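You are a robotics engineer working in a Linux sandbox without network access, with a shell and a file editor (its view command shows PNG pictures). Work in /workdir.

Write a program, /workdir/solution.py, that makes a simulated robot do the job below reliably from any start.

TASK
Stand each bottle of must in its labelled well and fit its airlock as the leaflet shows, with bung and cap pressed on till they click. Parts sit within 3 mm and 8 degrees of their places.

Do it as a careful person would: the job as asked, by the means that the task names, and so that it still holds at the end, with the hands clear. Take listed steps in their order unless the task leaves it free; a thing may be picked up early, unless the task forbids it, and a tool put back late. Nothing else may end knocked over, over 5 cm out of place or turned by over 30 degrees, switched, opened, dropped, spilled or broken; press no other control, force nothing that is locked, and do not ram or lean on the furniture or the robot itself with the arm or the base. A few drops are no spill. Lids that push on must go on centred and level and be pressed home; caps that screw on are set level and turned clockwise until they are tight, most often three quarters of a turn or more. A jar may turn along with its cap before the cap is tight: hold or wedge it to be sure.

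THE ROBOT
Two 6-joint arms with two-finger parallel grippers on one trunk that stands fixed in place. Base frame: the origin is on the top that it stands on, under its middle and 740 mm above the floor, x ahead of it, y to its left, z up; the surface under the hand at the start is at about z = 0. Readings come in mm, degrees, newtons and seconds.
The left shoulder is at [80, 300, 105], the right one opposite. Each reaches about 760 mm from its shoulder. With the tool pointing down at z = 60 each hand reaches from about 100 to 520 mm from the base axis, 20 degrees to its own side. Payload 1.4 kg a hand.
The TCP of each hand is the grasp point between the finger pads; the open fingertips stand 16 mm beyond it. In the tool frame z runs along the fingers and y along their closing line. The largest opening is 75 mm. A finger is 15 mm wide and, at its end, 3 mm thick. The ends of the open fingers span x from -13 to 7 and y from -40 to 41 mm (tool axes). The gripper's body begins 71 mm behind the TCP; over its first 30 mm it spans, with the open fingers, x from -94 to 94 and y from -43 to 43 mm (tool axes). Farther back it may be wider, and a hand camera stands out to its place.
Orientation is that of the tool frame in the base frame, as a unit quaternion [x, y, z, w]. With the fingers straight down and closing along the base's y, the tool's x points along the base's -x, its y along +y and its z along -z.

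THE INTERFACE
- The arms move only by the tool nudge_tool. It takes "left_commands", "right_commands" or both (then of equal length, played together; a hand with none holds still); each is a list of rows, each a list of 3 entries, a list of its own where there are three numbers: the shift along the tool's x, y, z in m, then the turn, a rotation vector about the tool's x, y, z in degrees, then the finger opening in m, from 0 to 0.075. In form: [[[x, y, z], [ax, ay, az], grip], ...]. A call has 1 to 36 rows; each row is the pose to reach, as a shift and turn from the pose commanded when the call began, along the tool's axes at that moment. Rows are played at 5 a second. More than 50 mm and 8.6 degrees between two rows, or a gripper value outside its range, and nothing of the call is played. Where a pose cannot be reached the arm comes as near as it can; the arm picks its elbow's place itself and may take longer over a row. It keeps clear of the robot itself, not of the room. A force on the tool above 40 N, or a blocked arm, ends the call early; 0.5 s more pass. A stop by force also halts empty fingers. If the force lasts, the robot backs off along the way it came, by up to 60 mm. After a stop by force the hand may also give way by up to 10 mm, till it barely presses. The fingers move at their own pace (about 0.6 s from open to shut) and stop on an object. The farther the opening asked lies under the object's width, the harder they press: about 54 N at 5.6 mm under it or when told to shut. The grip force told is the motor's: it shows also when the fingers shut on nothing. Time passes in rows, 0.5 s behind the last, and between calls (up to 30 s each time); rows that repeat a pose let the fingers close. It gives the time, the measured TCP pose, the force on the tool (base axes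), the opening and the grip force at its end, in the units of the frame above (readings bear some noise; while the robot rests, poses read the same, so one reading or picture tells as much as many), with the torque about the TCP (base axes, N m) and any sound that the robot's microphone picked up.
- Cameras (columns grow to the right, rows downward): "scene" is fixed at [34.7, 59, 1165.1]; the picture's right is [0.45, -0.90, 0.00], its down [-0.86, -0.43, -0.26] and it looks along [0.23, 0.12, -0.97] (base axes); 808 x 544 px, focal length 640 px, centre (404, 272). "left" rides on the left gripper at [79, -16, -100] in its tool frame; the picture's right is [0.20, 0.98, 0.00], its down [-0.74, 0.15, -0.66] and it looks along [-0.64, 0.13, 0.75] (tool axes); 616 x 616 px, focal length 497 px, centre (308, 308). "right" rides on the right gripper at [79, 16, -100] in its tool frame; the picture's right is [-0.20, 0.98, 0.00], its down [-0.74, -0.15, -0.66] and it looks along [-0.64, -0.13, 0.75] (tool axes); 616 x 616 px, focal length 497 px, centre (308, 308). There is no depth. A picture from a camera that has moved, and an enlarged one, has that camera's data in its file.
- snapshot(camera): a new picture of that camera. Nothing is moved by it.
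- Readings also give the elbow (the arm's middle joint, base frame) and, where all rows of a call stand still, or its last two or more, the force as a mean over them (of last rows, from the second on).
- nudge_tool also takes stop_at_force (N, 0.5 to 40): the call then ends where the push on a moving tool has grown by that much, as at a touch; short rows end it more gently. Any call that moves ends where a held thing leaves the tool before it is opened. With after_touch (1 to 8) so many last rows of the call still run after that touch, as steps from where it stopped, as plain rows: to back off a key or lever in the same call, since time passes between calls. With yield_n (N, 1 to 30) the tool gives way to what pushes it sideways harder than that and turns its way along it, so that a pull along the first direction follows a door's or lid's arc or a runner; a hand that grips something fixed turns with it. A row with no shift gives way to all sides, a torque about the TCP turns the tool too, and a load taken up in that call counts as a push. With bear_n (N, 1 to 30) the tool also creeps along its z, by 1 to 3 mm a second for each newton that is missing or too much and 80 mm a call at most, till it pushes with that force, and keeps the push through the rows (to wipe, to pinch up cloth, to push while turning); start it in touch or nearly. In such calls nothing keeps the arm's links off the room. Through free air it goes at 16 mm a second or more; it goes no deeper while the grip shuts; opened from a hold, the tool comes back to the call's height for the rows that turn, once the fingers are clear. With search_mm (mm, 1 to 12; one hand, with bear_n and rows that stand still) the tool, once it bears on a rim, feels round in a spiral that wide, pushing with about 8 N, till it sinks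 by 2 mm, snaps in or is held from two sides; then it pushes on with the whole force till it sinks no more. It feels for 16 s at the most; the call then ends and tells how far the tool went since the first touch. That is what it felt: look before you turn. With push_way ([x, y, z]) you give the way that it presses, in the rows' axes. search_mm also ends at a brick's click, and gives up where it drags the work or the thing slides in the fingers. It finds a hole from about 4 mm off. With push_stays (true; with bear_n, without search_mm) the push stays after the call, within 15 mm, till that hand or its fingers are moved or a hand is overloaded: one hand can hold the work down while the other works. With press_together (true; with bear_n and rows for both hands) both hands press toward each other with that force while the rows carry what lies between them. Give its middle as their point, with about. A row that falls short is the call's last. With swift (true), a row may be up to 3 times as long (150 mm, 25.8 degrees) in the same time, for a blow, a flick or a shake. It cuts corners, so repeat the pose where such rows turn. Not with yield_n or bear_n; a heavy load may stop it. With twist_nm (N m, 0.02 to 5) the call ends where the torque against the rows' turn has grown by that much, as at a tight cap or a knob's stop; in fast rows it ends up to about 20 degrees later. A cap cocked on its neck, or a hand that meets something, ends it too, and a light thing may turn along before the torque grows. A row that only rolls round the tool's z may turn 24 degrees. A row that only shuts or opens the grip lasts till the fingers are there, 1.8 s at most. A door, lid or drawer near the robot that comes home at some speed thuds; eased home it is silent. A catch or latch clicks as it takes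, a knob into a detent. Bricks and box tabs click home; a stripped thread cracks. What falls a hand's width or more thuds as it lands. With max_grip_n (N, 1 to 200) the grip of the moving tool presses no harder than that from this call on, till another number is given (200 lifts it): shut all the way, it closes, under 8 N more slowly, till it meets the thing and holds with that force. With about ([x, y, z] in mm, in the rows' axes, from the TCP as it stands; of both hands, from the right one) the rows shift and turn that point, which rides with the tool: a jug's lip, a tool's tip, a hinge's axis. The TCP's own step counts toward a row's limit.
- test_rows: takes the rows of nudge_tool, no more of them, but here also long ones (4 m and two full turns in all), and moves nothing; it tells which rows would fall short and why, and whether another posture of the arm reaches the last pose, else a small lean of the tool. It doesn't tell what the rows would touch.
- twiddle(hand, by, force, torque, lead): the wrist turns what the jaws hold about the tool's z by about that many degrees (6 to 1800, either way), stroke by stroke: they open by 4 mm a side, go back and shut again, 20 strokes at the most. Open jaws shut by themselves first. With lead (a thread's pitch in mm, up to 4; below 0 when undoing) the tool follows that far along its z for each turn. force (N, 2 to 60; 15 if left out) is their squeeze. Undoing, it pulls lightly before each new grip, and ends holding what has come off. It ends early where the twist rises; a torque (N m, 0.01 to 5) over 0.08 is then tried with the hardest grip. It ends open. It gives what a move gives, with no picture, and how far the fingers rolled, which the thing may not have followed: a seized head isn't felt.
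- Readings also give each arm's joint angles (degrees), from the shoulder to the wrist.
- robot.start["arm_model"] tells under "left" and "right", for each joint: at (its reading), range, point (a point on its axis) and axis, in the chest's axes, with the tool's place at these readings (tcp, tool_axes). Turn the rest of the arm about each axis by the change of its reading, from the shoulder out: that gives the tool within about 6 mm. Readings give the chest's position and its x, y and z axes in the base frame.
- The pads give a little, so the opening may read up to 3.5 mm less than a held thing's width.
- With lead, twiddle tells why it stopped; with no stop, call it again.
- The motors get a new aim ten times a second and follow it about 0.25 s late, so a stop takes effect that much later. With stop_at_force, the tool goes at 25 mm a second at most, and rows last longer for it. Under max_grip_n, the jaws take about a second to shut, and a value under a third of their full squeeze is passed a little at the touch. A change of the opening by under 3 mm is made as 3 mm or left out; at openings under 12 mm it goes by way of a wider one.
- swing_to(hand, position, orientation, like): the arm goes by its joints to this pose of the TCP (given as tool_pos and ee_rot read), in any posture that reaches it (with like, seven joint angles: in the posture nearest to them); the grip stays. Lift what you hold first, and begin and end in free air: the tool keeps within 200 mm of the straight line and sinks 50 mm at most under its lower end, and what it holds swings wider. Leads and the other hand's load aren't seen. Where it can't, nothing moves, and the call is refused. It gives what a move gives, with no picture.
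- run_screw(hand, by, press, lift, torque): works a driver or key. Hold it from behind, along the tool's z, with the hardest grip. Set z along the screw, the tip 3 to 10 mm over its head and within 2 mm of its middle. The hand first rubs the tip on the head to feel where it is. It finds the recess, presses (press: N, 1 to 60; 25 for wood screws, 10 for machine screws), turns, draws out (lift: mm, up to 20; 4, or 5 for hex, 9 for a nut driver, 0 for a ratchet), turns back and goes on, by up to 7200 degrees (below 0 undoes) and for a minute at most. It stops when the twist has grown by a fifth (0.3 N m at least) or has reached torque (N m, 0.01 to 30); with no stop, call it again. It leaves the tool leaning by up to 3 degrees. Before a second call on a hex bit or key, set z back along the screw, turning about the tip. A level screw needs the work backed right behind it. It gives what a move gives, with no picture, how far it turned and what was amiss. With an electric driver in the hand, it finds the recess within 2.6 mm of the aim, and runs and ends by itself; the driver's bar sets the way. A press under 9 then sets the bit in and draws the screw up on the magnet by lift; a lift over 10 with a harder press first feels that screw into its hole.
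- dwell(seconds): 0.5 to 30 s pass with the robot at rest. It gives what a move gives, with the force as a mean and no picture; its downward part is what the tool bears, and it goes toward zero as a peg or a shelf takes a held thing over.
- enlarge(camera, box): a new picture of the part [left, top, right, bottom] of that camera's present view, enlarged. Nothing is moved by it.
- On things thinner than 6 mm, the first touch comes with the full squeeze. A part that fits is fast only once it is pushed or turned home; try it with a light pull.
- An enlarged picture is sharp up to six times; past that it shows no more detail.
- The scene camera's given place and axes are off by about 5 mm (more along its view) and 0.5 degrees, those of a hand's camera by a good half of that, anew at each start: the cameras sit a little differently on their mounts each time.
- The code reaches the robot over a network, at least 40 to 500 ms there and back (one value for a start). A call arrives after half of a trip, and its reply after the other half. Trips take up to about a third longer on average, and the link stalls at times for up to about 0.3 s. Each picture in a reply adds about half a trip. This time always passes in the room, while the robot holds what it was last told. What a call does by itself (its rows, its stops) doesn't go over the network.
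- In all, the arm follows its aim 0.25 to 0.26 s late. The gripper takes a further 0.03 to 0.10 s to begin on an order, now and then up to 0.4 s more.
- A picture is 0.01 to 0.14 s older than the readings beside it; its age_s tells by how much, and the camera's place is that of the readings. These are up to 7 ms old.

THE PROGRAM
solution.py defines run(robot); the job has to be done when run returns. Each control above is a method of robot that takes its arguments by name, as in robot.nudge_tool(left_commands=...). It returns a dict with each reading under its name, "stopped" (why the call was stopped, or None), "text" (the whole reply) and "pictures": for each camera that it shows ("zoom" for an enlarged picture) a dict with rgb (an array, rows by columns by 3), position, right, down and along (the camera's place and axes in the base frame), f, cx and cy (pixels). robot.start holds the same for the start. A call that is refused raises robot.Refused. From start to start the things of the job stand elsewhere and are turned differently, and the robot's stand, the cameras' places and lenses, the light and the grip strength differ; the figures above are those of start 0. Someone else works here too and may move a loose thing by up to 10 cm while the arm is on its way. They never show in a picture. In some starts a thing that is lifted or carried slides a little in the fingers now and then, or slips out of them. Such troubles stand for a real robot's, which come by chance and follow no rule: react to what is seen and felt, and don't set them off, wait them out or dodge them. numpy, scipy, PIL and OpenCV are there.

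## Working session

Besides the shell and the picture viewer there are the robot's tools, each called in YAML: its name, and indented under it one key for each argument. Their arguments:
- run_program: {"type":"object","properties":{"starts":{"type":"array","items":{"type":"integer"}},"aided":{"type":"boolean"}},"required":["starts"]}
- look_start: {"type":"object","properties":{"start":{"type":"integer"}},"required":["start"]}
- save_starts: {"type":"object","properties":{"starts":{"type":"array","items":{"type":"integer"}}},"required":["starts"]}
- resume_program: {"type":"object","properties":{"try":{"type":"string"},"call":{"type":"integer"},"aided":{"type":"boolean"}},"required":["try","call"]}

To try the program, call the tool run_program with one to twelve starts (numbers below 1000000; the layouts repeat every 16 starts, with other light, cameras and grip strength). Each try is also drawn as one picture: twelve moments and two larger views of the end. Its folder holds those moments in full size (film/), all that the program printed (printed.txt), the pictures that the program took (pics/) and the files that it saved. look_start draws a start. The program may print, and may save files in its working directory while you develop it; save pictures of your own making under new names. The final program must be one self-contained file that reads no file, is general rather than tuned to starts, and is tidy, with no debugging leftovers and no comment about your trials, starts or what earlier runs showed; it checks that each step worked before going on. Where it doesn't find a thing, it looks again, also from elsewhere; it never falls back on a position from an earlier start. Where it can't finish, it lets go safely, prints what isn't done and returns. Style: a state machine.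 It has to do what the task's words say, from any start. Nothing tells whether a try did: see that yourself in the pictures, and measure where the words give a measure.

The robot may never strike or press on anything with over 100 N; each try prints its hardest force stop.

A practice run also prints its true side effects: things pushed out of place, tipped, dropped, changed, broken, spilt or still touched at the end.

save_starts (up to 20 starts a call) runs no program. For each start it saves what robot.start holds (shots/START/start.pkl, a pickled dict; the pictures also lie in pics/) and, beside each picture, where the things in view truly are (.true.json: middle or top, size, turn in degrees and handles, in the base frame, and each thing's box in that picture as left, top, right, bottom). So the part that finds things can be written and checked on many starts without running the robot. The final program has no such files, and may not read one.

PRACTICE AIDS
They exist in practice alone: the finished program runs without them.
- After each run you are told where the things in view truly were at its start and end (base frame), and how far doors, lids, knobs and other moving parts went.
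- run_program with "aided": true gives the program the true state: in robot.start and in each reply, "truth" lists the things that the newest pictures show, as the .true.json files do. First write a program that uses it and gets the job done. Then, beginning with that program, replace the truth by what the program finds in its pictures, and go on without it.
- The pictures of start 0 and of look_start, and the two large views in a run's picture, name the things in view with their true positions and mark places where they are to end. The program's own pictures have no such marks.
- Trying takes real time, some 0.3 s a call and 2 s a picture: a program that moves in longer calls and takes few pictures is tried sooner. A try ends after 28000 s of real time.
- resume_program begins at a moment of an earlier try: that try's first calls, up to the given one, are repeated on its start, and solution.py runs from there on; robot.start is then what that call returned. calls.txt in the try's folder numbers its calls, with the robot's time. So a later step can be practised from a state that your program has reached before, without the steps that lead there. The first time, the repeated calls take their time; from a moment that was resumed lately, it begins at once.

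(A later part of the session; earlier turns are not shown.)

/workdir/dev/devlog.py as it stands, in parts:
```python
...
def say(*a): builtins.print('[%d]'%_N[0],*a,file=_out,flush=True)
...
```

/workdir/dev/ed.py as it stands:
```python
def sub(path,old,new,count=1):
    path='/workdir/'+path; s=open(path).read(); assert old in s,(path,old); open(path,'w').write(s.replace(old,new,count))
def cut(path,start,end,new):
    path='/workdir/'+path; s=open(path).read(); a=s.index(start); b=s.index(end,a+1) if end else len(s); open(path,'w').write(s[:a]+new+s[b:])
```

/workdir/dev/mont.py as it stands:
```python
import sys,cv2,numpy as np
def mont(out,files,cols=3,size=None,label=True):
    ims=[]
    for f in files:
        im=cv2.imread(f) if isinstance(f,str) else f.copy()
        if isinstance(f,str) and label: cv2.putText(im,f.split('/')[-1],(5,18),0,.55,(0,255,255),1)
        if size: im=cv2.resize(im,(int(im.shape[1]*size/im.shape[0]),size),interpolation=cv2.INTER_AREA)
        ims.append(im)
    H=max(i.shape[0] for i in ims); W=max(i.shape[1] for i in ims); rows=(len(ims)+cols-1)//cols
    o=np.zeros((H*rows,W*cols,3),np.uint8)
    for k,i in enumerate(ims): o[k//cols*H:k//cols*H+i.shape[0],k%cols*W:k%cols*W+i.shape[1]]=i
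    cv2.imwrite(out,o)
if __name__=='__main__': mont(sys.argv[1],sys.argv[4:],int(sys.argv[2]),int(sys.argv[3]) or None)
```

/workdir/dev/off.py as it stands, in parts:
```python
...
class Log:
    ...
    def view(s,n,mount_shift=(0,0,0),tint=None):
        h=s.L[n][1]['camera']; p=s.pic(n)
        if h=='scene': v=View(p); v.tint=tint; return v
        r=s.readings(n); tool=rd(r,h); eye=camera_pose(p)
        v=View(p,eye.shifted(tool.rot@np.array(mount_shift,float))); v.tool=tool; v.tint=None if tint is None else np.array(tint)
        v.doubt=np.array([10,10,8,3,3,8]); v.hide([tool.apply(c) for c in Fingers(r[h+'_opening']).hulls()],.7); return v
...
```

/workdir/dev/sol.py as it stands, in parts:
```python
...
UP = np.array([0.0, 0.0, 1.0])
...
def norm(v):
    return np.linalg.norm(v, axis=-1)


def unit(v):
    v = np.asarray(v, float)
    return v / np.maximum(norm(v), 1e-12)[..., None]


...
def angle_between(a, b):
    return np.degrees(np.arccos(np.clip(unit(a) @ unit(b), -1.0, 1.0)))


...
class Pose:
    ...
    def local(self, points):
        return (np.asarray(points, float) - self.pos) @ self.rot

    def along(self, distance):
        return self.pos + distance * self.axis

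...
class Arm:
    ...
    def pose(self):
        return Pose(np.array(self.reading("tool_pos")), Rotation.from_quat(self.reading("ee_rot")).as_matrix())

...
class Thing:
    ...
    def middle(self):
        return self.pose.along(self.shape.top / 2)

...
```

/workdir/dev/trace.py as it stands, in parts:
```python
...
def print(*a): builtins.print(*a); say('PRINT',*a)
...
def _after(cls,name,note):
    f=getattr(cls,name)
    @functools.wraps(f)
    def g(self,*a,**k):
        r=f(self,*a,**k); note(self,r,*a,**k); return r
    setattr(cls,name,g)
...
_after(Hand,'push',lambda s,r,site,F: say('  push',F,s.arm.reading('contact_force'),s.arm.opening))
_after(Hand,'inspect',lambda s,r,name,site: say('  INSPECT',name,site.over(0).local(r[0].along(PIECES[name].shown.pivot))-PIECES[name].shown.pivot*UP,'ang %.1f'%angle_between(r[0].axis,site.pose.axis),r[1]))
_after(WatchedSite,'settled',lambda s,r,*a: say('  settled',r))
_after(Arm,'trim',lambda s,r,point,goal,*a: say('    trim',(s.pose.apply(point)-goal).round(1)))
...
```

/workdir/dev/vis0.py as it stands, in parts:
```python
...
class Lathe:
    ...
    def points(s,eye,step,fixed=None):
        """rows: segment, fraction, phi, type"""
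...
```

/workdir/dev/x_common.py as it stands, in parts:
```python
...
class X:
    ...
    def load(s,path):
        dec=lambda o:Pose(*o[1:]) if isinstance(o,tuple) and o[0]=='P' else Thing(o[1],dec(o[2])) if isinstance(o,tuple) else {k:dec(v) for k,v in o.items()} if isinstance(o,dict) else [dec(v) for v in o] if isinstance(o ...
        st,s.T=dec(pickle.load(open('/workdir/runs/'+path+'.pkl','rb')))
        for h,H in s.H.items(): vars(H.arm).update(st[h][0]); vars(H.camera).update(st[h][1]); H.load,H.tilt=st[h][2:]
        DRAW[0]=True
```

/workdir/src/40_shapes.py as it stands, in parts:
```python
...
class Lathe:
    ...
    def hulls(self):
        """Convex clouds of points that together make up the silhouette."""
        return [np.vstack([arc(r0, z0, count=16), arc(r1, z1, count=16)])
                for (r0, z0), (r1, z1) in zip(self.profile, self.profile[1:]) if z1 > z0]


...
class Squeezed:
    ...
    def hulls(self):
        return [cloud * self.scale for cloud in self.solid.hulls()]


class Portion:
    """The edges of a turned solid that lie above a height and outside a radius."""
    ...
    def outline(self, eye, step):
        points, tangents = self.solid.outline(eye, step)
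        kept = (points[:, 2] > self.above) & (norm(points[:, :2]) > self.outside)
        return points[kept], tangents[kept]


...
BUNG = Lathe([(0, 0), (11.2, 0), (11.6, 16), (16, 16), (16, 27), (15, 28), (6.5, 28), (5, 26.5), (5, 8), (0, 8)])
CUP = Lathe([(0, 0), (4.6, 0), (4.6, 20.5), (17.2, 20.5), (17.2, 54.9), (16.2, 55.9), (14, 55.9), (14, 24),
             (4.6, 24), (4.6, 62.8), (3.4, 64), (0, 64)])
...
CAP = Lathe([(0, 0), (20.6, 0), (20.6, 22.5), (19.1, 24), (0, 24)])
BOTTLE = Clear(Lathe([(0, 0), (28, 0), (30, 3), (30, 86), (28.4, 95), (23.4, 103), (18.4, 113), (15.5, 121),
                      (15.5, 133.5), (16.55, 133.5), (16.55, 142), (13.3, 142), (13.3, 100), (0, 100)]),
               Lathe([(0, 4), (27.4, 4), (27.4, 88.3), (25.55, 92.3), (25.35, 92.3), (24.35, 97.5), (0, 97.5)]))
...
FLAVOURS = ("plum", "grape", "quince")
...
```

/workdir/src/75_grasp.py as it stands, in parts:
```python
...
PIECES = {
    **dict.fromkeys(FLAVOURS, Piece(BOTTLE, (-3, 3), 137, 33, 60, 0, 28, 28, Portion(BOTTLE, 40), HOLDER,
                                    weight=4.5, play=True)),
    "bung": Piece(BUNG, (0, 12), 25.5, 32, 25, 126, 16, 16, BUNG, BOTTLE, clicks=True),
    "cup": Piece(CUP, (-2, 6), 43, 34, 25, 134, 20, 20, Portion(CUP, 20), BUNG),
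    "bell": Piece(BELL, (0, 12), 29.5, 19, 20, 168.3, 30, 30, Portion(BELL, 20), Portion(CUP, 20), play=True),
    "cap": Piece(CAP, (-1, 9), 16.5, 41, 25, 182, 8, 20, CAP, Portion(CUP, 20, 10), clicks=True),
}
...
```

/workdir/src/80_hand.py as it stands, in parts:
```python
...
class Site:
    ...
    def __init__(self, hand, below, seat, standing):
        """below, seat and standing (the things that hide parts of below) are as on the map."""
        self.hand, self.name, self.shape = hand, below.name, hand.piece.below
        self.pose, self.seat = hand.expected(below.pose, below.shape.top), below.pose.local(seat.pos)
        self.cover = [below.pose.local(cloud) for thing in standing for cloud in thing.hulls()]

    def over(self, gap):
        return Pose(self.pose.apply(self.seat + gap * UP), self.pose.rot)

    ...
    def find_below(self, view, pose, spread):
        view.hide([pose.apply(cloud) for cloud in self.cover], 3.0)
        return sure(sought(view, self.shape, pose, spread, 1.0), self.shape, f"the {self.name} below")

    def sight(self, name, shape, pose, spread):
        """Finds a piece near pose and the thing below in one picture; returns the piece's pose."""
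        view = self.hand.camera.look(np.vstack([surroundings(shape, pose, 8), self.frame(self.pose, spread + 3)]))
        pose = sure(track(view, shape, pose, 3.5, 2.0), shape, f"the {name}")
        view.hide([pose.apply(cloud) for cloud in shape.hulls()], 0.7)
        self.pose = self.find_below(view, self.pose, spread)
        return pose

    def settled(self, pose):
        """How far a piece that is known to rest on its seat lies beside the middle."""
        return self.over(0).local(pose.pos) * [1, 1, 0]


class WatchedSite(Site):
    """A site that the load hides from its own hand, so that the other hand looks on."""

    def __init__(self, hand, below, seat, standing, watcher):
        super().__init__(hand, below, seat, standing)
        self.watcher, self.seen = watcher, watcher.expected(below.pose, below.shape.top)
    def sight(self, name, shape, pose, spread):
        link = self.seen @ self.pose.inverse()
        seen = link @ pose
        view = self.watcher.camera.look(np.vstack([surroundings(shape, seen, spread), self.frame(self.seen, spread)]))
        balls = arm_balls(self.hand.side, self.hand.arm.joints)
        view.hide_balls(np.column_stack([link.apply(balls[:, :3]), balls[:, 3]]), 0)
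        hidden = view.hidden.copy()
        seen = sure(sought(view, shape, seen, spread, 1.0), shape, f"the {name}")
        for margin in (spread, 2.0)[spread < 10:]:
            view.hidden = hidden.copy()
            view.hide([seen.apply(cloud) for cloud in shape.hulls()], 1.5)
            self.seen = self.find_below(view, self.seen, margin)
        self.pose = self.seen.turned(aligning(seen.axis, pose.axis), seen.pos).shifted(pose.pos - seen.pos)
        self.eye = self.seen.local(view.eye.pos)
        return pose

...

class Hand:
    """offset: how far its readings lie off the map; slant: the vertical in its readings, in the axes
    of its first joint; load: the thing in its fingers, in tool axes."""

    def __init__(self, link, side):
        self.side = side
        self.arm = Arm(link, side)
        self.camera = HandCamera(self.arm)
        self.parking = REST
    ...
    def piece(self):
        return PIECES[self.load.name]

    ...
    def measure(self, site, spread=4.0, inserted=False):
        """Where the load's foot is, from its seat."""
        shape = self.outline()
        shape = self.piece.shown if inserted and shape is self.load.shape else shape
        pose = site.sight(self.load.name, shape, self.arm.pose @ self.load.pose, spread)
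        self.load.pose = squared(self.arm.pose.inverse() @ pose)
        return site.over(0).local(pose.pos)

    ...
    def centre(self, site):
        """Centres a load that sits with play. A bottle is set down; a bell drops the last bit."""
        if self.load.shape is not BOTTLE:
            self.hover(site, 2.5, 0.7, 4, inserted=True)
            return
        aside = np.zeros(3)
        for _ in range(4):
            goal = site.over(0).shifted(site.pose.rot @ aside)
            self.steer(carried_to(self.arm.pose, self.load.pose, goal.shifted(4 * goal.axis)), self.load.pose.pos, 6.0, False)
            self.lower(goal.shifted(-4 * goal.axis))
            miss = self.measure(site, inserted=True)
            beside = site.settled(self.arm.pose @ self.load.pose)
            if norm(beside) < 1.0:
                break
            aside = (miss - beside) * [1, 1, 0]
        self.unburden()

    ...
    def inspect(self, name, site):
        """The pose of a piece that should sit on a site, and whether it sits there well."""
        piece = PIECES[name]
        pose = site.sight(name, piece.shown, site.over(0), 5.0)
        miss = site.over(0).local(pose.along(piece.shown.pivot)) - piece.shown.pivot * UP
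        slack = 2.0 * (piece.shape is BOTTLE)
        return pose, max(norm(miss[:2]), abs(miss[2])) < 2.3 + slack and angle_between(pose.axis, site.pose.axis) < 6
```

```bash
cd /workdir && grep -v -E "    trim|    fit|  offset|  map|  push" runs/021_start44/dev.txt | cut -c1-150 | awk '{n=substr($1,2)+0} n>=340' | grep -v -E "STATE (release|verify|choose|fetch|carry)" | awk '{printf "%s | ", $0} /INSPECT/{print ""}' | sed 's/opening/o/g; s/  */ /g'
```

```text
[340] INSPECT bung [-0.98 0.75 0.64] ang 0.9 True | 
[345] MOVE cup [ 378. -501. 32.] right tilt 35 cost 0.0+0.1 -> grape [303. -27. 144.] | [360] shut 33.3 22.4 lever [-3.46 -0. 5.75] | [364] measure [-2.96 7.03 39.75] o 33.3 | [364] STATE insert t=711 | [369] measure [ 1.02 0.56 27.55] o 33.3 | [372] measure [-0.03 -0.3 23.49] o 33.3 | [375] measure [ 0.56 0.48 -0.68] o 33.3 | [380] INSPECT cup [ 2.82 2.72 -2.41] ang 2.0 False | 
[391] shut 33.3 21.3 lever [-2.46 -0. 6.67] | [392] measure [ 0.82 1.44 -0.87] o 33.3 | [392] STATE insert t=755 | [396] measure [ 0.34 -1.05 28.55] o 33.3 | [400] measure [-0.52 0.54 22.38] o 33.3 | [403] measure [ 0.51 0.49 -0.54] o 33.3 | [408] INSPECT cup [ 3.18 3.18 -2.85] ang 2.1 False | 
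[415] shut 33.3 21.7 lever [-3.32 -0. 6.02] | [416] measure [ 0.84 1.4 -1.05] o 33.3 | [416] STATE insert t=793 | [419] measure [-0.89 0.91 29.87] o 33.3 | [424] measure [-0.82 0.22 22.57] o 33.3 | [426] measure [-0.16 -0.31 22.57] o 33.3 | [429] measure [ 0.28 0.61 -0.69] o 33.3 | [434] INSPECT cup [ 2.67 2.71 -2.2 ] ang 2.0 False | 
[443] shut 33.3 21.7 lever [-2.25 0. 5.92] | [444] measure [ 1.16 1.03 -1.1 ] o 33.3 | [444] STATE insert t=838 | [446] measure [-0.49 -0.2 30.53] o 33.3 | [451] measure [ 1.45 -0.63 24.03] o 33.3 | [455] measure [ 0.13 0.33 23.95] o 33.3 | [458] measure [ 0.36 0.59 -0.62] o 33.3 | [463] INSPECT cup [ 3.11 3.1 -2.47] ang 2.0 False | 
[468] MOVE cup [ 160. -149. 32.] left tilt 42 cost 0.0+0.7 -> quince [ 310. -123. 144.] | [493] shut 33.3 22.3 lever [-1.42 0. 6.19] | [497] measure [-1.84 -3.77 41.34] o 33.3 | [497] STATE insert t=937 | [502] measure [ 0.8 2.44 26.5 ] o 33.3 | [507] measure [ 0.6 -0.73 24.62] o 33.3 | [509] measure [ 0.03 0.23 24.23] o 33.3 | [512] measure [ 0.33 -0.4 -0.59] o 33.3 | [517] INSPECT cup [ 1.53 -1.63 -0.91] ang 1.8 True | 
[522] MOVE cup [ 412. -131. 32.] left tilt 49 cost 2.6+2.6 -> plum [296. 68. 144.] | [537] shut 33.3 21.5 lever [-1.71 0. 5.96] | [541] measure [-2.62 -5.45 43.77] o 33.3 | [541] STATE insert t=1012 | [546] measure [-2.6 -1.52 30.58] o 33.3 | [550] measure [ 0.74 0.27 23.16] o 33.3 | [553] measure [ 0.44 -0.82 -0.36] o 33.3 | [558] INSPECT cup [ 1.42 -2.69 -0.84] ang 1.6 False | 
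[577] shut 33.7 20.8 lever [-1.1 -0. 6.24] | [578] measure [ 0.51 -0.91 0.16] o 33.7 | [578] STATE insert t=1068 | [583] measure [-0.48 -0.29 29. ] o 33.3 | [588] measure [-0.49 1.29 22.16] o 33.3 | [592] measure [-0.61 0.71 22.55] o 33.3 | [595] measure [-0.4 0.54 22.91] o 33.3 | [598] measure [ 0.77 -0.64 -0.21] o 33.3 | [603] INSPECT cup [ 1.48 -1.92 -0.63] ang 1.5 False | 
[613] shut 33.0 21.3 lever [-1.98 -0. 5.36] | [614] measure [ 0.71 -0.89 -0.37] o 33.0 | [614] STATE insert t=1123 | [617] measure [-2.3 -0.56 27.68] o 33.0 | [620] measure [ 0.37 -0.42 23.87] o 33.0 | [623] measure [ 0.37 -0.68 -0.32] o 33.0 | [628] INSPECT cup [ 1.33 -2.2 -0.58] ang 1.5 False | 
[637] shut 33.3 21.8 lever [-2.56 -0. 5.58] | [638] measure [ 0.27 -1.2 -0.14] o 33.3 | [638] STATE insert t=1160 | [641] measure [-1.78 -0.67 26.89] o 33.3 | [646] measure [ 0.71 1.03 23.27] o 33.3 | [649] measure [-0.55 -0.33 23.12] o 33.3 | [652] measure [ 0.54 -0.65 -0.37] o 33.3 | [657] INSPECT cup [ 1.18 -2.04 -0.59] ang 1.4 False | 
[662] MOVE bell [515. -94. 17.] right tilt 35 cost 0.1+0.1 -> grape [303. -27. 178.] | [676] shut 17.7 15.9 lever [ 0.01 -0. 12.18] | [680] measure [-5.66 6.23 51.05] o 17.7 | [680] STATE insert t=1235 | [685] measure [-0.38 0.4 37.32] o 17.7 | [690] measure [-0.12 1.08 33.43] o 17.7 | [692] measure [-1.77 -1.48 4.74] o 17.7 | [692] STATE centre t=1254 | [694] measure [-0.01 -0.31 2.11] o 17.7 | [698] INSPECT bell [0.22 0.02 0.54] ang 0.0 True | 
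[703] MOVE bell [217. -79. 17.] right tilt 35 cost 0.7+0.1 -> quince [ 310. -123. 178.] | [715] shut 18.4 16.5 lever [-0.37 0. 11.72] | [719] measure [ 2.74 -0.06 49.49] o 18.4 | [719] STATE insert t=1298 | [724] measure [-0.65 1.24 36.81] o 18.4 | [729] measure [-0.58 -1.67 32.09] o 18.4 | [733] measure [ 0.93 1.21 33.56] o 18.4 | [737] measure [ 0.24 -0.64 33.04] o 18.4 | [739] measure [-0.02 -0.59 5.24] o 18.4 | [739] STATE centre t=1329 | [743] measure [ 0.33 -0.91 5.09] o 18.4 | [747] measure [-1.38 0.65 4.23] o 18.4 | [749] measure [-0.17 -0.41 3.31] o 18.4 | [753] INSPECT bell [ 0.28 -0.13 0.49] ang 0.1 True | 
[758] MOVE bell [ 93. -137. 17.] left tilt 35 cost 0.2+0.1 -> plum [296. 70. 178.] | [780] shut 18.0 16.9 lever [-0.54 -0. 12. ] | [784] measure [-2.1 -1.73 51.26] o 18.0 | [784] STATE insert t=1406 | [789] measure [ 0.73 0.16 38.13] o 18.0 | [793] measure [ 0.4 0.3 32.51] o 18.0 | [795] measure [ 0.96 -0.1 4.5 ] o 18.0 | [795] STATE centre t=1423 | [799] measure [-0.44 0.52 2.63] o 18.0 | [803] INSPECT bell [-0.1 0.15 0.71] ang 0.2 True | 
[808] MOVE cap [ 381. -258. 12.] right tilt 35 cost 0.0+0.1 -> quince [ 310. -123. 192.] | [824] shut 40.5 21.8 lever [-0.75 0. 8.5 ] | [828] measure [-1.71 2.12 40.17] o 40.5 | [828] STATE insert t=1483 | [831] measure [-0.52 -0.21 27.82] o 40.5 | [834] measure [-1.1 0.26 11.33] o 40.5 | [837] measure [ 0.62 -0.49 11.62] o 40.5 | [840] measure [-0.68 -0.23 1.39] o 40.5 | [840] STATE press t=1502 | [845] text: None ['heard: snap'] | [851] INSPECT cap [-1.02 -0.63 0.55] ang 0.2 True | 
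[856] MOVE cap [ 309. -257. 12.] right tilt 35 cost 0.2+0.1 -> grape [303. -26. 192.] | [870] shut 40.5 22.5 lever [-1.97 -0. 10.03] | [874] measure [-5.51 4.2 40.23] o 40.5 | [874] STATE insert t=1556 | [878] measure [-0.58 1.09 28.81] o 40.5 | [882] measure [-0.17 -0.08 10.34] o 40.5 | [885] measure [-0.35 -0.56 1.34] o 40.5 | [885] STATE press t=1574 | [891] text: None ['heard: snap'] | [897] INSPECT cap [-0.78 -0.82 0.53] ang 0.4 True | 
[902] MOVE cap [ 284. -347. 12.] right tilt 35 cost 0.5+0.1 -> plum [296. 70. 192.] | [913] shut 40.5 22.1 lever [-2.32 -0. 9.09] | [917] measure [-6.37 1.06 39.57] o 40.5 | [917] STATE insert t=1625 | [922] measure [-1.09 -0.34 27.86] o 40.5 | [927] measure [ 0.25 -0.97 12.38] o 40.5 | [931] measure [-0.62 -0.09 11.07] o 40.5 | [934] measure [-0.62 -0.64 1.39] o 40.5 | [934] STATE press t=1652 | [938] text: None ['heard: snap'] | [944] INSPECT cap [-0.87 -1.19 0.77] ang 0.2 True | 
[944] STATE finish t=1667 | [946] PRINT Not done: the cup of the grape must is not quite home; the cup of the plum must is not quite home | 
```

```bash
cd /workdir && R=runs/021_start44 && grep -E "^\[(372|375|380|392|512|517|553|558|163|176|189|204)\]" $R/dev.txt | grep fit && python3 dev/mont.py v/a.png 4 380 $R/fit/{0372,0375,0380,0392,0512,0517,0553,0558,0163,0176,0189,0204}.jpg
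```

```text
[163]     fit BOTTLE s0.63 v0.91 at [285.3  74.  149.2] lean [-0.9 -2.3] moved 13.7 0.1
[163]     fit HOLDER s0.75 v0.37 at [291.6 -24.3  38.4] lean [0.1 0.2] moved 3.4 1.9
[163]     fit HOLDER s0.78 v0.30 at [291.6 -24.4  38.4] lean [0.1 0.2] moved 0.0 0.0
[176]     fit BOTTLE s0.64 v0.85 at [289.9  67.8 145.5] lean [-0.2 -0.6] moved 0.9 0.1
[176]     fit HOLDER s0.98 v0.31 at [295.5 -26.9  32.9] lean [-0.4 -1.3] moved 1.4 0.2
[189]     fit ~BOTTLE s0.67 v0.78 at [289.1  70.8  99.7] lean [-0.8 -1.8] moved 0.7 0.2
[189]     fit HOLDER s0.97 v0.21 at [296.2 -27.6  32.5] lean [-0.7 -1. ] moved 0.2 0.1
[204]     fit ~BOTTLE s0.71 v1.00 at [289.   70.1  99.1] lean [-0.5 -1.7] moved 3.8 0.7
[204]     fit HOLDER s1.00 v0.21 at [296.3 -27.5  32.5] lean [-0.8 -1. ] moved 0.1 0.0
[372]     fit CUP s0.87 v0.75 at [297.6 -30.8 196. ] lean [1.4 1.3] moved 0.5 0.1
[372]     fit BUNG s0.83 v0.90 at [296.4 -31.6 146.5] lean [1.4 1.3] moved 0.4 0.0
[375]     fit ~CUP s0.93 v0.72 at [297.9 -31.  181.7] lean [1.3 1.5] moved 0.6 0.2
[375]     fit BUNG s0.88 v0.37 at [296.4 -32.5 146.5] lean [0.1 0.5] moved 0.9 1.5
[380]     fit ~CUP s0.97 v1.00 at [297.1 -29.6 181.1] lean [1.4 1.3] moved 2.9 1.5
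[380]     fit BUNG s0.83 v0.37 at [294.4 -32.4 147.5] lean [-0.2  0. ] moved 2.2 0.6
[392]     fit ~CUP s0.92 v0.73 at [298.3 -29.1 182.4] lean [1.3 1.2] moved 0.4 0.1
[392]     fit BUNG s0.89 v0.39 at [296.5 -31.4 147.3] lean [-0.1  0.3] moved 2.3 0.3
[512]     fit ~CUP s0.86 v0.75 at [ 301.2 -123.4  188.7] lean [-1.6 -0.1] moved 0.4 0.1
[512]     fit BUNG s0.82 v0.39 at [ 301.7 -122.8  153.3] lean [-2.7  1.2] moved 2.4 1.5
[517]     fit ~CUP s0.93 v1.00 at [ 301.6 -125.6  189.6] lean [-1.7 -0.2] moved 3.9 1.6
[517]     fit BUNG s0.81 v0.38 at [ 302.  -124.5  154.5] lean [-3.1  0.9] moved 2.1 0.5
[553]     fit ~CUP s0.95 v0.70 at [288.8  72.  186.7] lean [-0.9 -0.6] moved 0.4 0.3
[553]     fit BUNG s0.74 v0.46 at [288.8  73.4 151. ] lean [-2.4  1.2] moved 2.5 1.8
[558]     fit ~CUP s0.94 v1.00 at [290.5  70.6 186.8] lean [-1.7 -0.5] moved 4.8 1.9
[558]     fit BUNG s0.85 v0.42 at [290.5  72.7 151.6] lean [-2.4  1. ] moved 2.0 0.3
```

View /workdir/v/a.png

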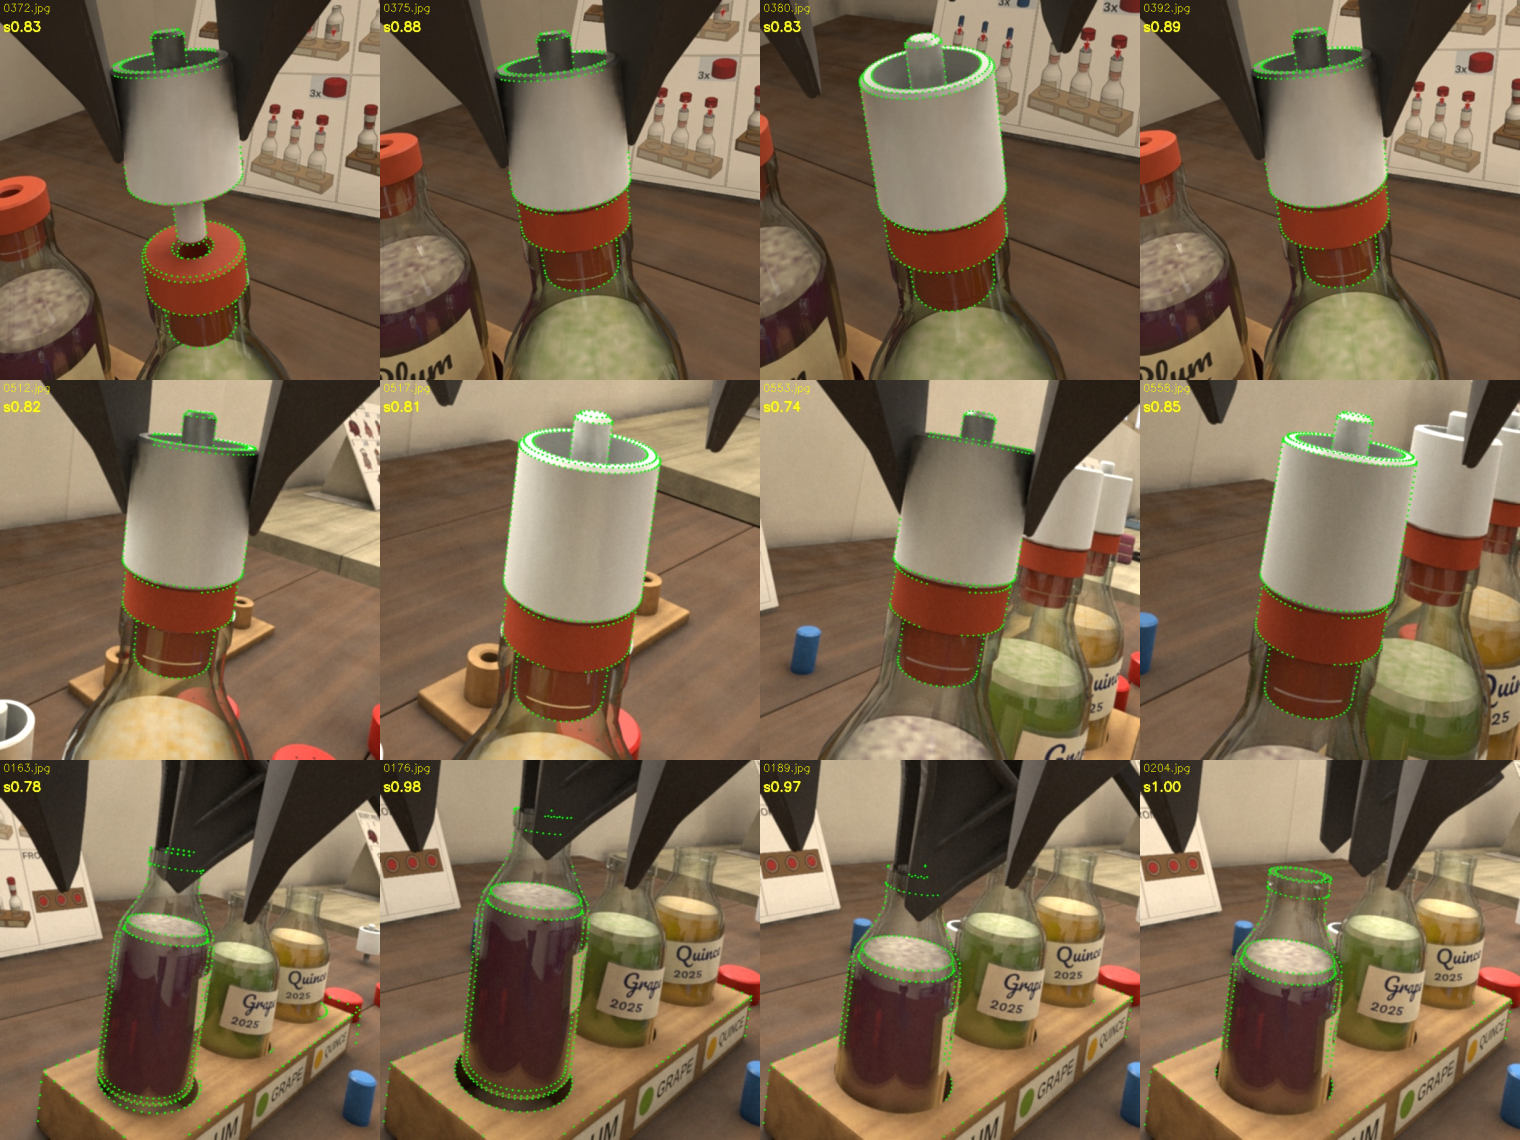

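```bash
cd /workdir && R=runs/021_start44 && awk '{n=substr($1,2)+0} (n>=75 && n<=94) || (n>=176&&n<=204)' $R/dev.txt | cut -c1-150; ls $R; tail -5 $R/calls.txt; ls -la --time-style=full-iso $R/state | head -20
```

```text
[75]     fit BOTTLE s0.70 v0.85 at [ 301.9 -122.7  129.4] lean [2.7 2. ] moved 0.7 0.2
[75]     fit HOLDER s0.98 v0.74 at [283.8 -31.7  17.5] lean [2.4 3. ] moved 0.2 0.0
[75]   measure [ 0.18 -0.99 29.18] opening 32.6
[77]     fit ~BOTTLE s0.78 v0.78 at [ 298.  -125.2   84.9] lean [2.7 2.6] moved 0.6 0.2
[77]     fit HOLDER s0.95 v0.69 at [283.7 -31.9  17.6] lean [2.3 3. ] moved 0.2 0.0
[77]   measure [-0.74  1.   -0.16] opening 32.6
[77] STATE centre t=163
[81]     trim [-1.1 -1.  -4.3]
[83]     fit ~BOTTLE s0.78 v0.79 at [ 297.7 -124.4   84.7] lean [2.3 3. ] moved 0.6 0.1
[83]     fit HOLDER s0.96 v0.69 at [283.6 -31.8  17.7] lean [2.3 3. ] moved 0.1 0.0
[83]   measure [-0.66  0.44 -0.47] opening 32.6
[83]   settled [-1.01  1.15  0.  ]
[87]     trim [-1.  -0.7  0.3]
[89]     fit ~BOTTLE s0.77 v0.79 at [ 297.7 -123.8   84.6] lean [2.2 3. ] moved 0.3 0.1
[89]     fit HOLDER s0.94 v0.69 at [283.4 -31.9  17.6] lean [2.3 3. ] moved 0.2 0.0
[89]   measure [-0.01 -0.13 -0.51] opening 32.6
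[89]   settled [-0.38  0.63  0.  ]
[90] STATE release t=184
[93] STATE verify t=189
[94]     fit ~BOTTLE s0.73 v1.00 at [ 297.6 -123.7   84.4] lean [2.5 3. ] moved 0.7 0.2
[94]     fit HOLDER s0.96 v0.69 at [283.2 -31.5  17.4] lean [2.4 3.1] moved 0.5 0.0
[94]   INSPECT quince [-0.42 -0.05 -0.46] ang 0.2 True
[176]     fit BOTTLE s0.64 v0.85 at [289.9  67.8 145.5] lean [-0.2 -0.6] moved 0.9 0.1
[176]     fit HOLDER s0.98 v0.31 at [295.5 -26.9  32.9] lean [-0.4 -1.3] moved 1.4 0.2
[176]   measure [-0.07  0.54 32.06] opening 32.6
[178]     fit ~BOTTLE s0.70 v0.76 at [289.4  68.1 101.6] lean [ 0.1 -1.1] moved 1.7 0.3
[178]     fit HOLDER s1.00 v0.22 at [295.7 -27.4  32.8] lean [-0.6 -1.1] moved 0.5 0.3
[178]   measure [1.01 2.17 3.95] opening 32.6
[178] STATE centre t=368
[181]     trim [-0.9  0.2  0.2]
[183]     fit ~BOTTLE s0.70 v0.77 at [290.9  67.2  99.6] lean [-0.8 -1.9] moved 1.3 0.1
[183]     fit HOLDER s1.00 v0.21 at [296.  -27.6  32.6] lean [-0.7 -1.1] moved 0.4 0.1
[183]   measure [ 1.38 -0.47  2.33] opening 32.6
[183]   settled [-1.99 -3.13  0.  ]
[187]     trim [ 0.7  0.2 -0.1]
[189]     fit ~BOTTLE s0.67 v0.78 at [289.1  70.8  99.7] lean [-0.8 -1.8] moved 0.7 0.2
[189]     fit HOLDER s0.97 v0.21 at [296.2 -27.6  32.5] lean [-0.7 -1. ] moved 0.2 0.1
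[189]   measure [5.03 1.48 2.49] opening 32.6
[189]   settled [ 1.44 -1.34  0.  ]
[192]     trim [ 0.6  1.1 -1.2]
[194]     fit ~BOTTLE s0.66 v0.77 at [288.   71.2  99.8] lean [-0.5 -1.7] moved 0.4 0.2
[194]     fit HOLDER s1.00 v0.21 at [296.2 -27.6  32.5] lean [-0.8 -1. ] moved 0.0 0.0
[194]   measure [5.37 3.08 2.62] opening 32.6
[194]   settled [1.6  0.11 0.  ]
[197]     trim [ 0.4  0.7 -0.9]
[199]     fit ~BOTTLE s0.67 v0.78 at [287.6  71.3  99.7] lean [-0.4 -1.6] moved 0.3 0.3
[199]     fit HOLDER s0.97 v0.20 at [296.1 -27.5  32.5] lean [-0.8 -1. ] moved 0.2 0.0
[199]   measure [5.07 3.57 2.48] opening 32.6
[199]   settled [1.49 0.76 0.  ]
[200] STATE release t=402
[203] STATE verify t=407
[204]     fit ~BOTTLE s0.71 v1.00 at [289.   70.1  99.1] lean [-0.5 -1.7] moved 3.8 0.7
[204]     fit HOLDER s1.00 v0.21 at [296.3 -27.5  32.5] lean [-0.8 -1. ] moved 0.1 0.0
[204]   INSPECT plum [2.94 1.8  1.86] ang 0.7 True
calls.txt
dev.txt
film
film.png
fit
log.pkl
map
pics
printed.txt
solution.py
state
942 1664.4 s nudge_tool
943 1666.9 s nudge_tool
944 1667.0 s enlarge
945 1676.0 s nudge_tool
946 1676.9 s nudge_tool
total 300
drwxr-xr-x 2 agent agent  4096 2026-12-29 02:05:49.352102383 +0000 .
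drwxr-xr-x 7 agent agent  4096 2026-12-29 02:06:21.645990429 +0000 ..
-rw-r--r-- 1 agent agent 16680 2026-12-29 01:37:39.213197432 +0000 0029.pkl
-rw-r--r-- 1 agent agent 16724 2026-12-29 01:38:00.849869278 +0000 0039.pkl
-rw-r--r-- 1 agent agent 16620 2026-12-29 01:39:42.576974849 +0000 0096.pkl
-rw-r--r-- 1 agent agent 16481 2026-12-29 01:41:19.027652116 +0000 0142.pkl
-rw-r--r-- 1 agent agent 16412 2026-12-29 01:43:18.759364594 +0000 0205.pkl
-rw-r--r-- 1 agent agent 16218 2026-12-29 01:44:44.445659622 +0000 0249.pkl
-rw-r--r-- 1 agent agent 16024 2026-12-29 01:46:10.565813100 +0000 0294.pkl
-rw-r--r-- 1 agent agent 15828 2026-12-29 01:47:35.293942921 +0000 0340.pkl
-rw-r--r-- 1 agent agent 15634 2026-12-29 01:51:04.339204763 +0000 0463.pkl
-rw-r--r-- 1 agent agent 15440 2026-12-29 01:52:38.931885411 +0000 0517.pkl
-rw-r--r-- 1 agent agent 15245 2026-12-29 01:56:55.758418927 +0000 0657.pkl
-rw-r--r-- 1 agent agent 15051 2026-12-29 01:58:01.184070953 +0000 0698.pkl
-rw-r--r-- 1 agent agent 14857 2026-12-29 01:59:28.409457102 +0000 0753.pkl
-rw-r--r-- 1 agent agent 14661 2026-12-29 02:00:49.240433906 +0000 0803.pkl
-rw-r--r-- 1 agent agent 14467 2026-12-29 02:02:30.019776329 +0000 0851.pkl
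-rw-r--r-- 1 agent agent 14273 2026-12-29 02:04:07.354611569 +0000 0897.pkl
-rw-r--r-- 1 agent agent 14078 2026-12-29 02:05:49.355623285 +0000 0944.pkl
```

```bash
cd /workdir && python3 -c "
import cv2
a=cv2.imread('start0/pics/000_scene.png'); print(a.shape)
b=cv2.imread('runs/021_start44/film.png')[690:900,230:500]
cv2.imwrite('v/a.png',cv2.vconcat([cv2.resize(a,(1212,816)),cv2.resize(b,(1212,760),interpolation=cv2.INTER_CUBIC)]))"; ls runs/021_start44/film
```

```text
(544, 808, 3)
00_0s.png
01_53s.png
02_148s.png
03_227s.png
04_349s.png
05_610s.png
06_732s.png
07_964s.png
08_1136s.png
09_1332s.png
10_1592s.png
11_1677s.png
```

View /workdir/v/a.png

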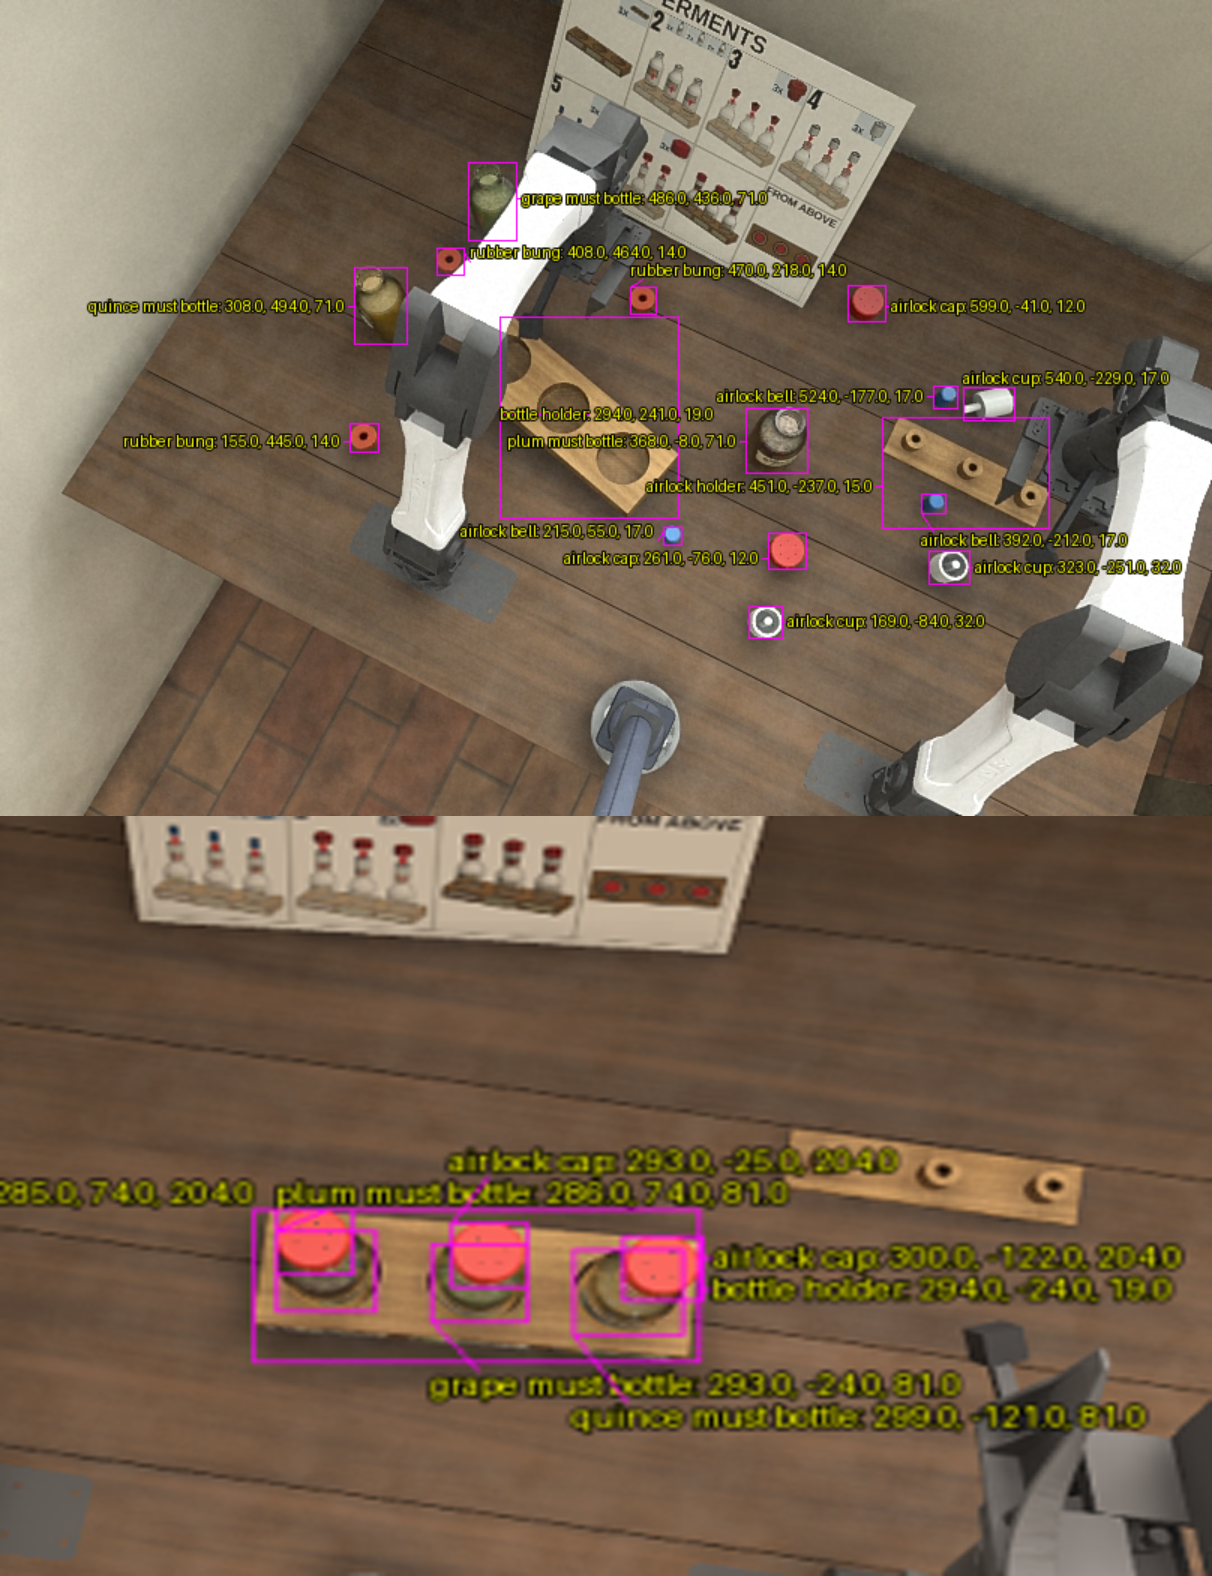

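```bash
cd /workdir && head -c 700 shots/0/pics/*scene.true.json; echo; grep -h "^" runs/019_start12/printed.txt | head -5; ls dev
```

```text
{"time_s": 0.0, "things": [{"name": "bottle holder", "centre": [294.0, 241.0, 19.0], "size": [288.0, 96.0, 38.0], "yaw": 76.0, "tilt": 0, "foot_top_z": [0.0, 38.0], "box": [333, 211, 452, 345]}, {"name": "plum must bottle", "centre": [368.0, -8.0, 71.0], "size": [60.0, 60.0, 142.0], "yaw": -62.0, "tilt": 0, "foot_top_z": [0.0, 142.0], "box": [497, 272, 538, 315]}, {"name": "airlock cup", "centre": [169.0, -84.0, 32.0], "size": [34.0, 34.0, 64.0], "yaw": 111.0, "tilt": 0, "foot_top_z": [0.0, 64.0], "box": [499, 404, 521, 425]}, {"name": "airlock bell", "centre": [215.0, 55.0, 17.0], "size": [19.0, 19.0, 33.0], "yaw": 24.0, "tilt": 0, "foot_top_z": [0.0, 33.0], "box": [442, 351, 454, 363]}, {"
__pycache__
build.py
cal.py
col1.py
data.py
devlog.py
dims.py
dims2.py
dims3.py
e_survey.py
ed.py
exp.py
f1.py
fing.py
fing2.py
fing3.py
fingX.npy
kin.py
last.sh
layouts.json
maps.py
mont.py
off.py
sol.py
sv.py
t1.py
t10.py
t11.py
t12.py
t13.py
t14.py
t15.py
t16.py
t2.py
t3.py
t4.py
t5.py
t6.py
t7.py
t8.py
t9.py
trace.py
vis0.py
x1.py
x2.py
x3.py
x_common.py
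```

```bash
cd /workdir/dev && python3 - <<'E'
from ed import *
sub('src/80_hand.py','''        self.pose = self.find_below(view, self.pose, spread)
        return pose

    def settled(self, pose):
        """How far a piece that is known to rest on its seat lies beside the middle."""
        return self.over(0).local(pose.pos) * [1, 1, 0]
''','''        self.pose = self.find_below(view, self.pose, spread)
        self.eye = self.pose.local(view.eye.pos) - self.seat
        return pose

    def miss(self, pose, height):
        """How far a point on a piece's axis is from its place, and the line of sight to it."""
        return self.over(height).local(pose.along(height)), unit(self.eye - height * UP)

    def beside(self, pose):
        """How far off the middle a bottle rests; its known height makes up for the camera's poor sense of distance."""
        miss, ray = self.miss(pose, 40.0)
        return (miss - np.clip(miss[2], -3, 3) / ray[2] * ray) * [1, 1, 0]
''')
cut('src/80_hand.py','''        self.eye = self.seen.local(view.eye.pos)
''','class Hand:','''        self.eye = self.seen.local(view.eye.pos) - self.seat
        return pose


''')
sub('src/80_hand.py','''        self.cover = [below.pose.local(cloud) for thing in standing for cloud in thing.hulls()]
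''','''        self.cover = [below.pose.local(cloud) for thing in standing for cloud in thing.hulls()]
        self.eye = None
''')
sub('src/80_hand.py','''            miss = self.measure(site, inserted=True)
            beside = site.settled(self.arm.pose @ self.load.pose)
            if norm(beside) < 1.0:
                break
            aside = (miss - beside) * [1, 1, 0]
''','''            self.measure(site, inserted=True)
            beside = site.beside(self.arm.pose @ self.load.pose)
            if norm(beside) < 1.0:
                break
            aside -= 0.85 * beside
''')
cut('src/80_hand.py','''        miss = site.over(0).local(pose.along(piece.shown.pivot))''',None,'''        miss, ray = site.miss(pose, piece.shown.above)
        slack = 2.5 * (piece.shape is BOTTLE)
        return pose, (norm(np.cross(miss, ray)) < 2.0 + slack and abs(miss @ ray) < 7.0 + slack
                      and angle_between(pose.axis, site.pose.axis) < 6.0)


''')
sub('src/75_grasp.py','16, 16, BUNG, BOTTLE, clicks','16, 16, Portion(BUNG), BOTTLE, clicks')
sub('src/75_grasp.py','8, 20, CAP, Portion(CUP, 20, 10)','8, 20, Portion(CAP), Portion(CUP, 20, 10)')
sub('src/40_shapes.py','kept = (points[:, 2] > self.above) & (norm(points[:, :2]) > self.outside)','kept = (points[:, 2] >= self.above) & (norm(points[:, :2]) >= self.outside)')
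sub('dev/trace.py',"_after(WatchedSite,'settled',lambda s,r,*a: say('  settled',r))","_after(Site,'beside',lambda s,r,*a: say('  beside',r))")
sub('dev/trace.py',"site.over(0).local(r[0].along(PIECES[name].shown.pivot))-PIECES[name].shown.pivot*UP,","site.miss(r[0],PIECES[name].shown.above)[0],site.beside(r[0])[:2] if name in FLAVOURS else '',")
E
cd /workdir && python3 dev/build.py devlog.py trace.py
```

```text
(no output)
```

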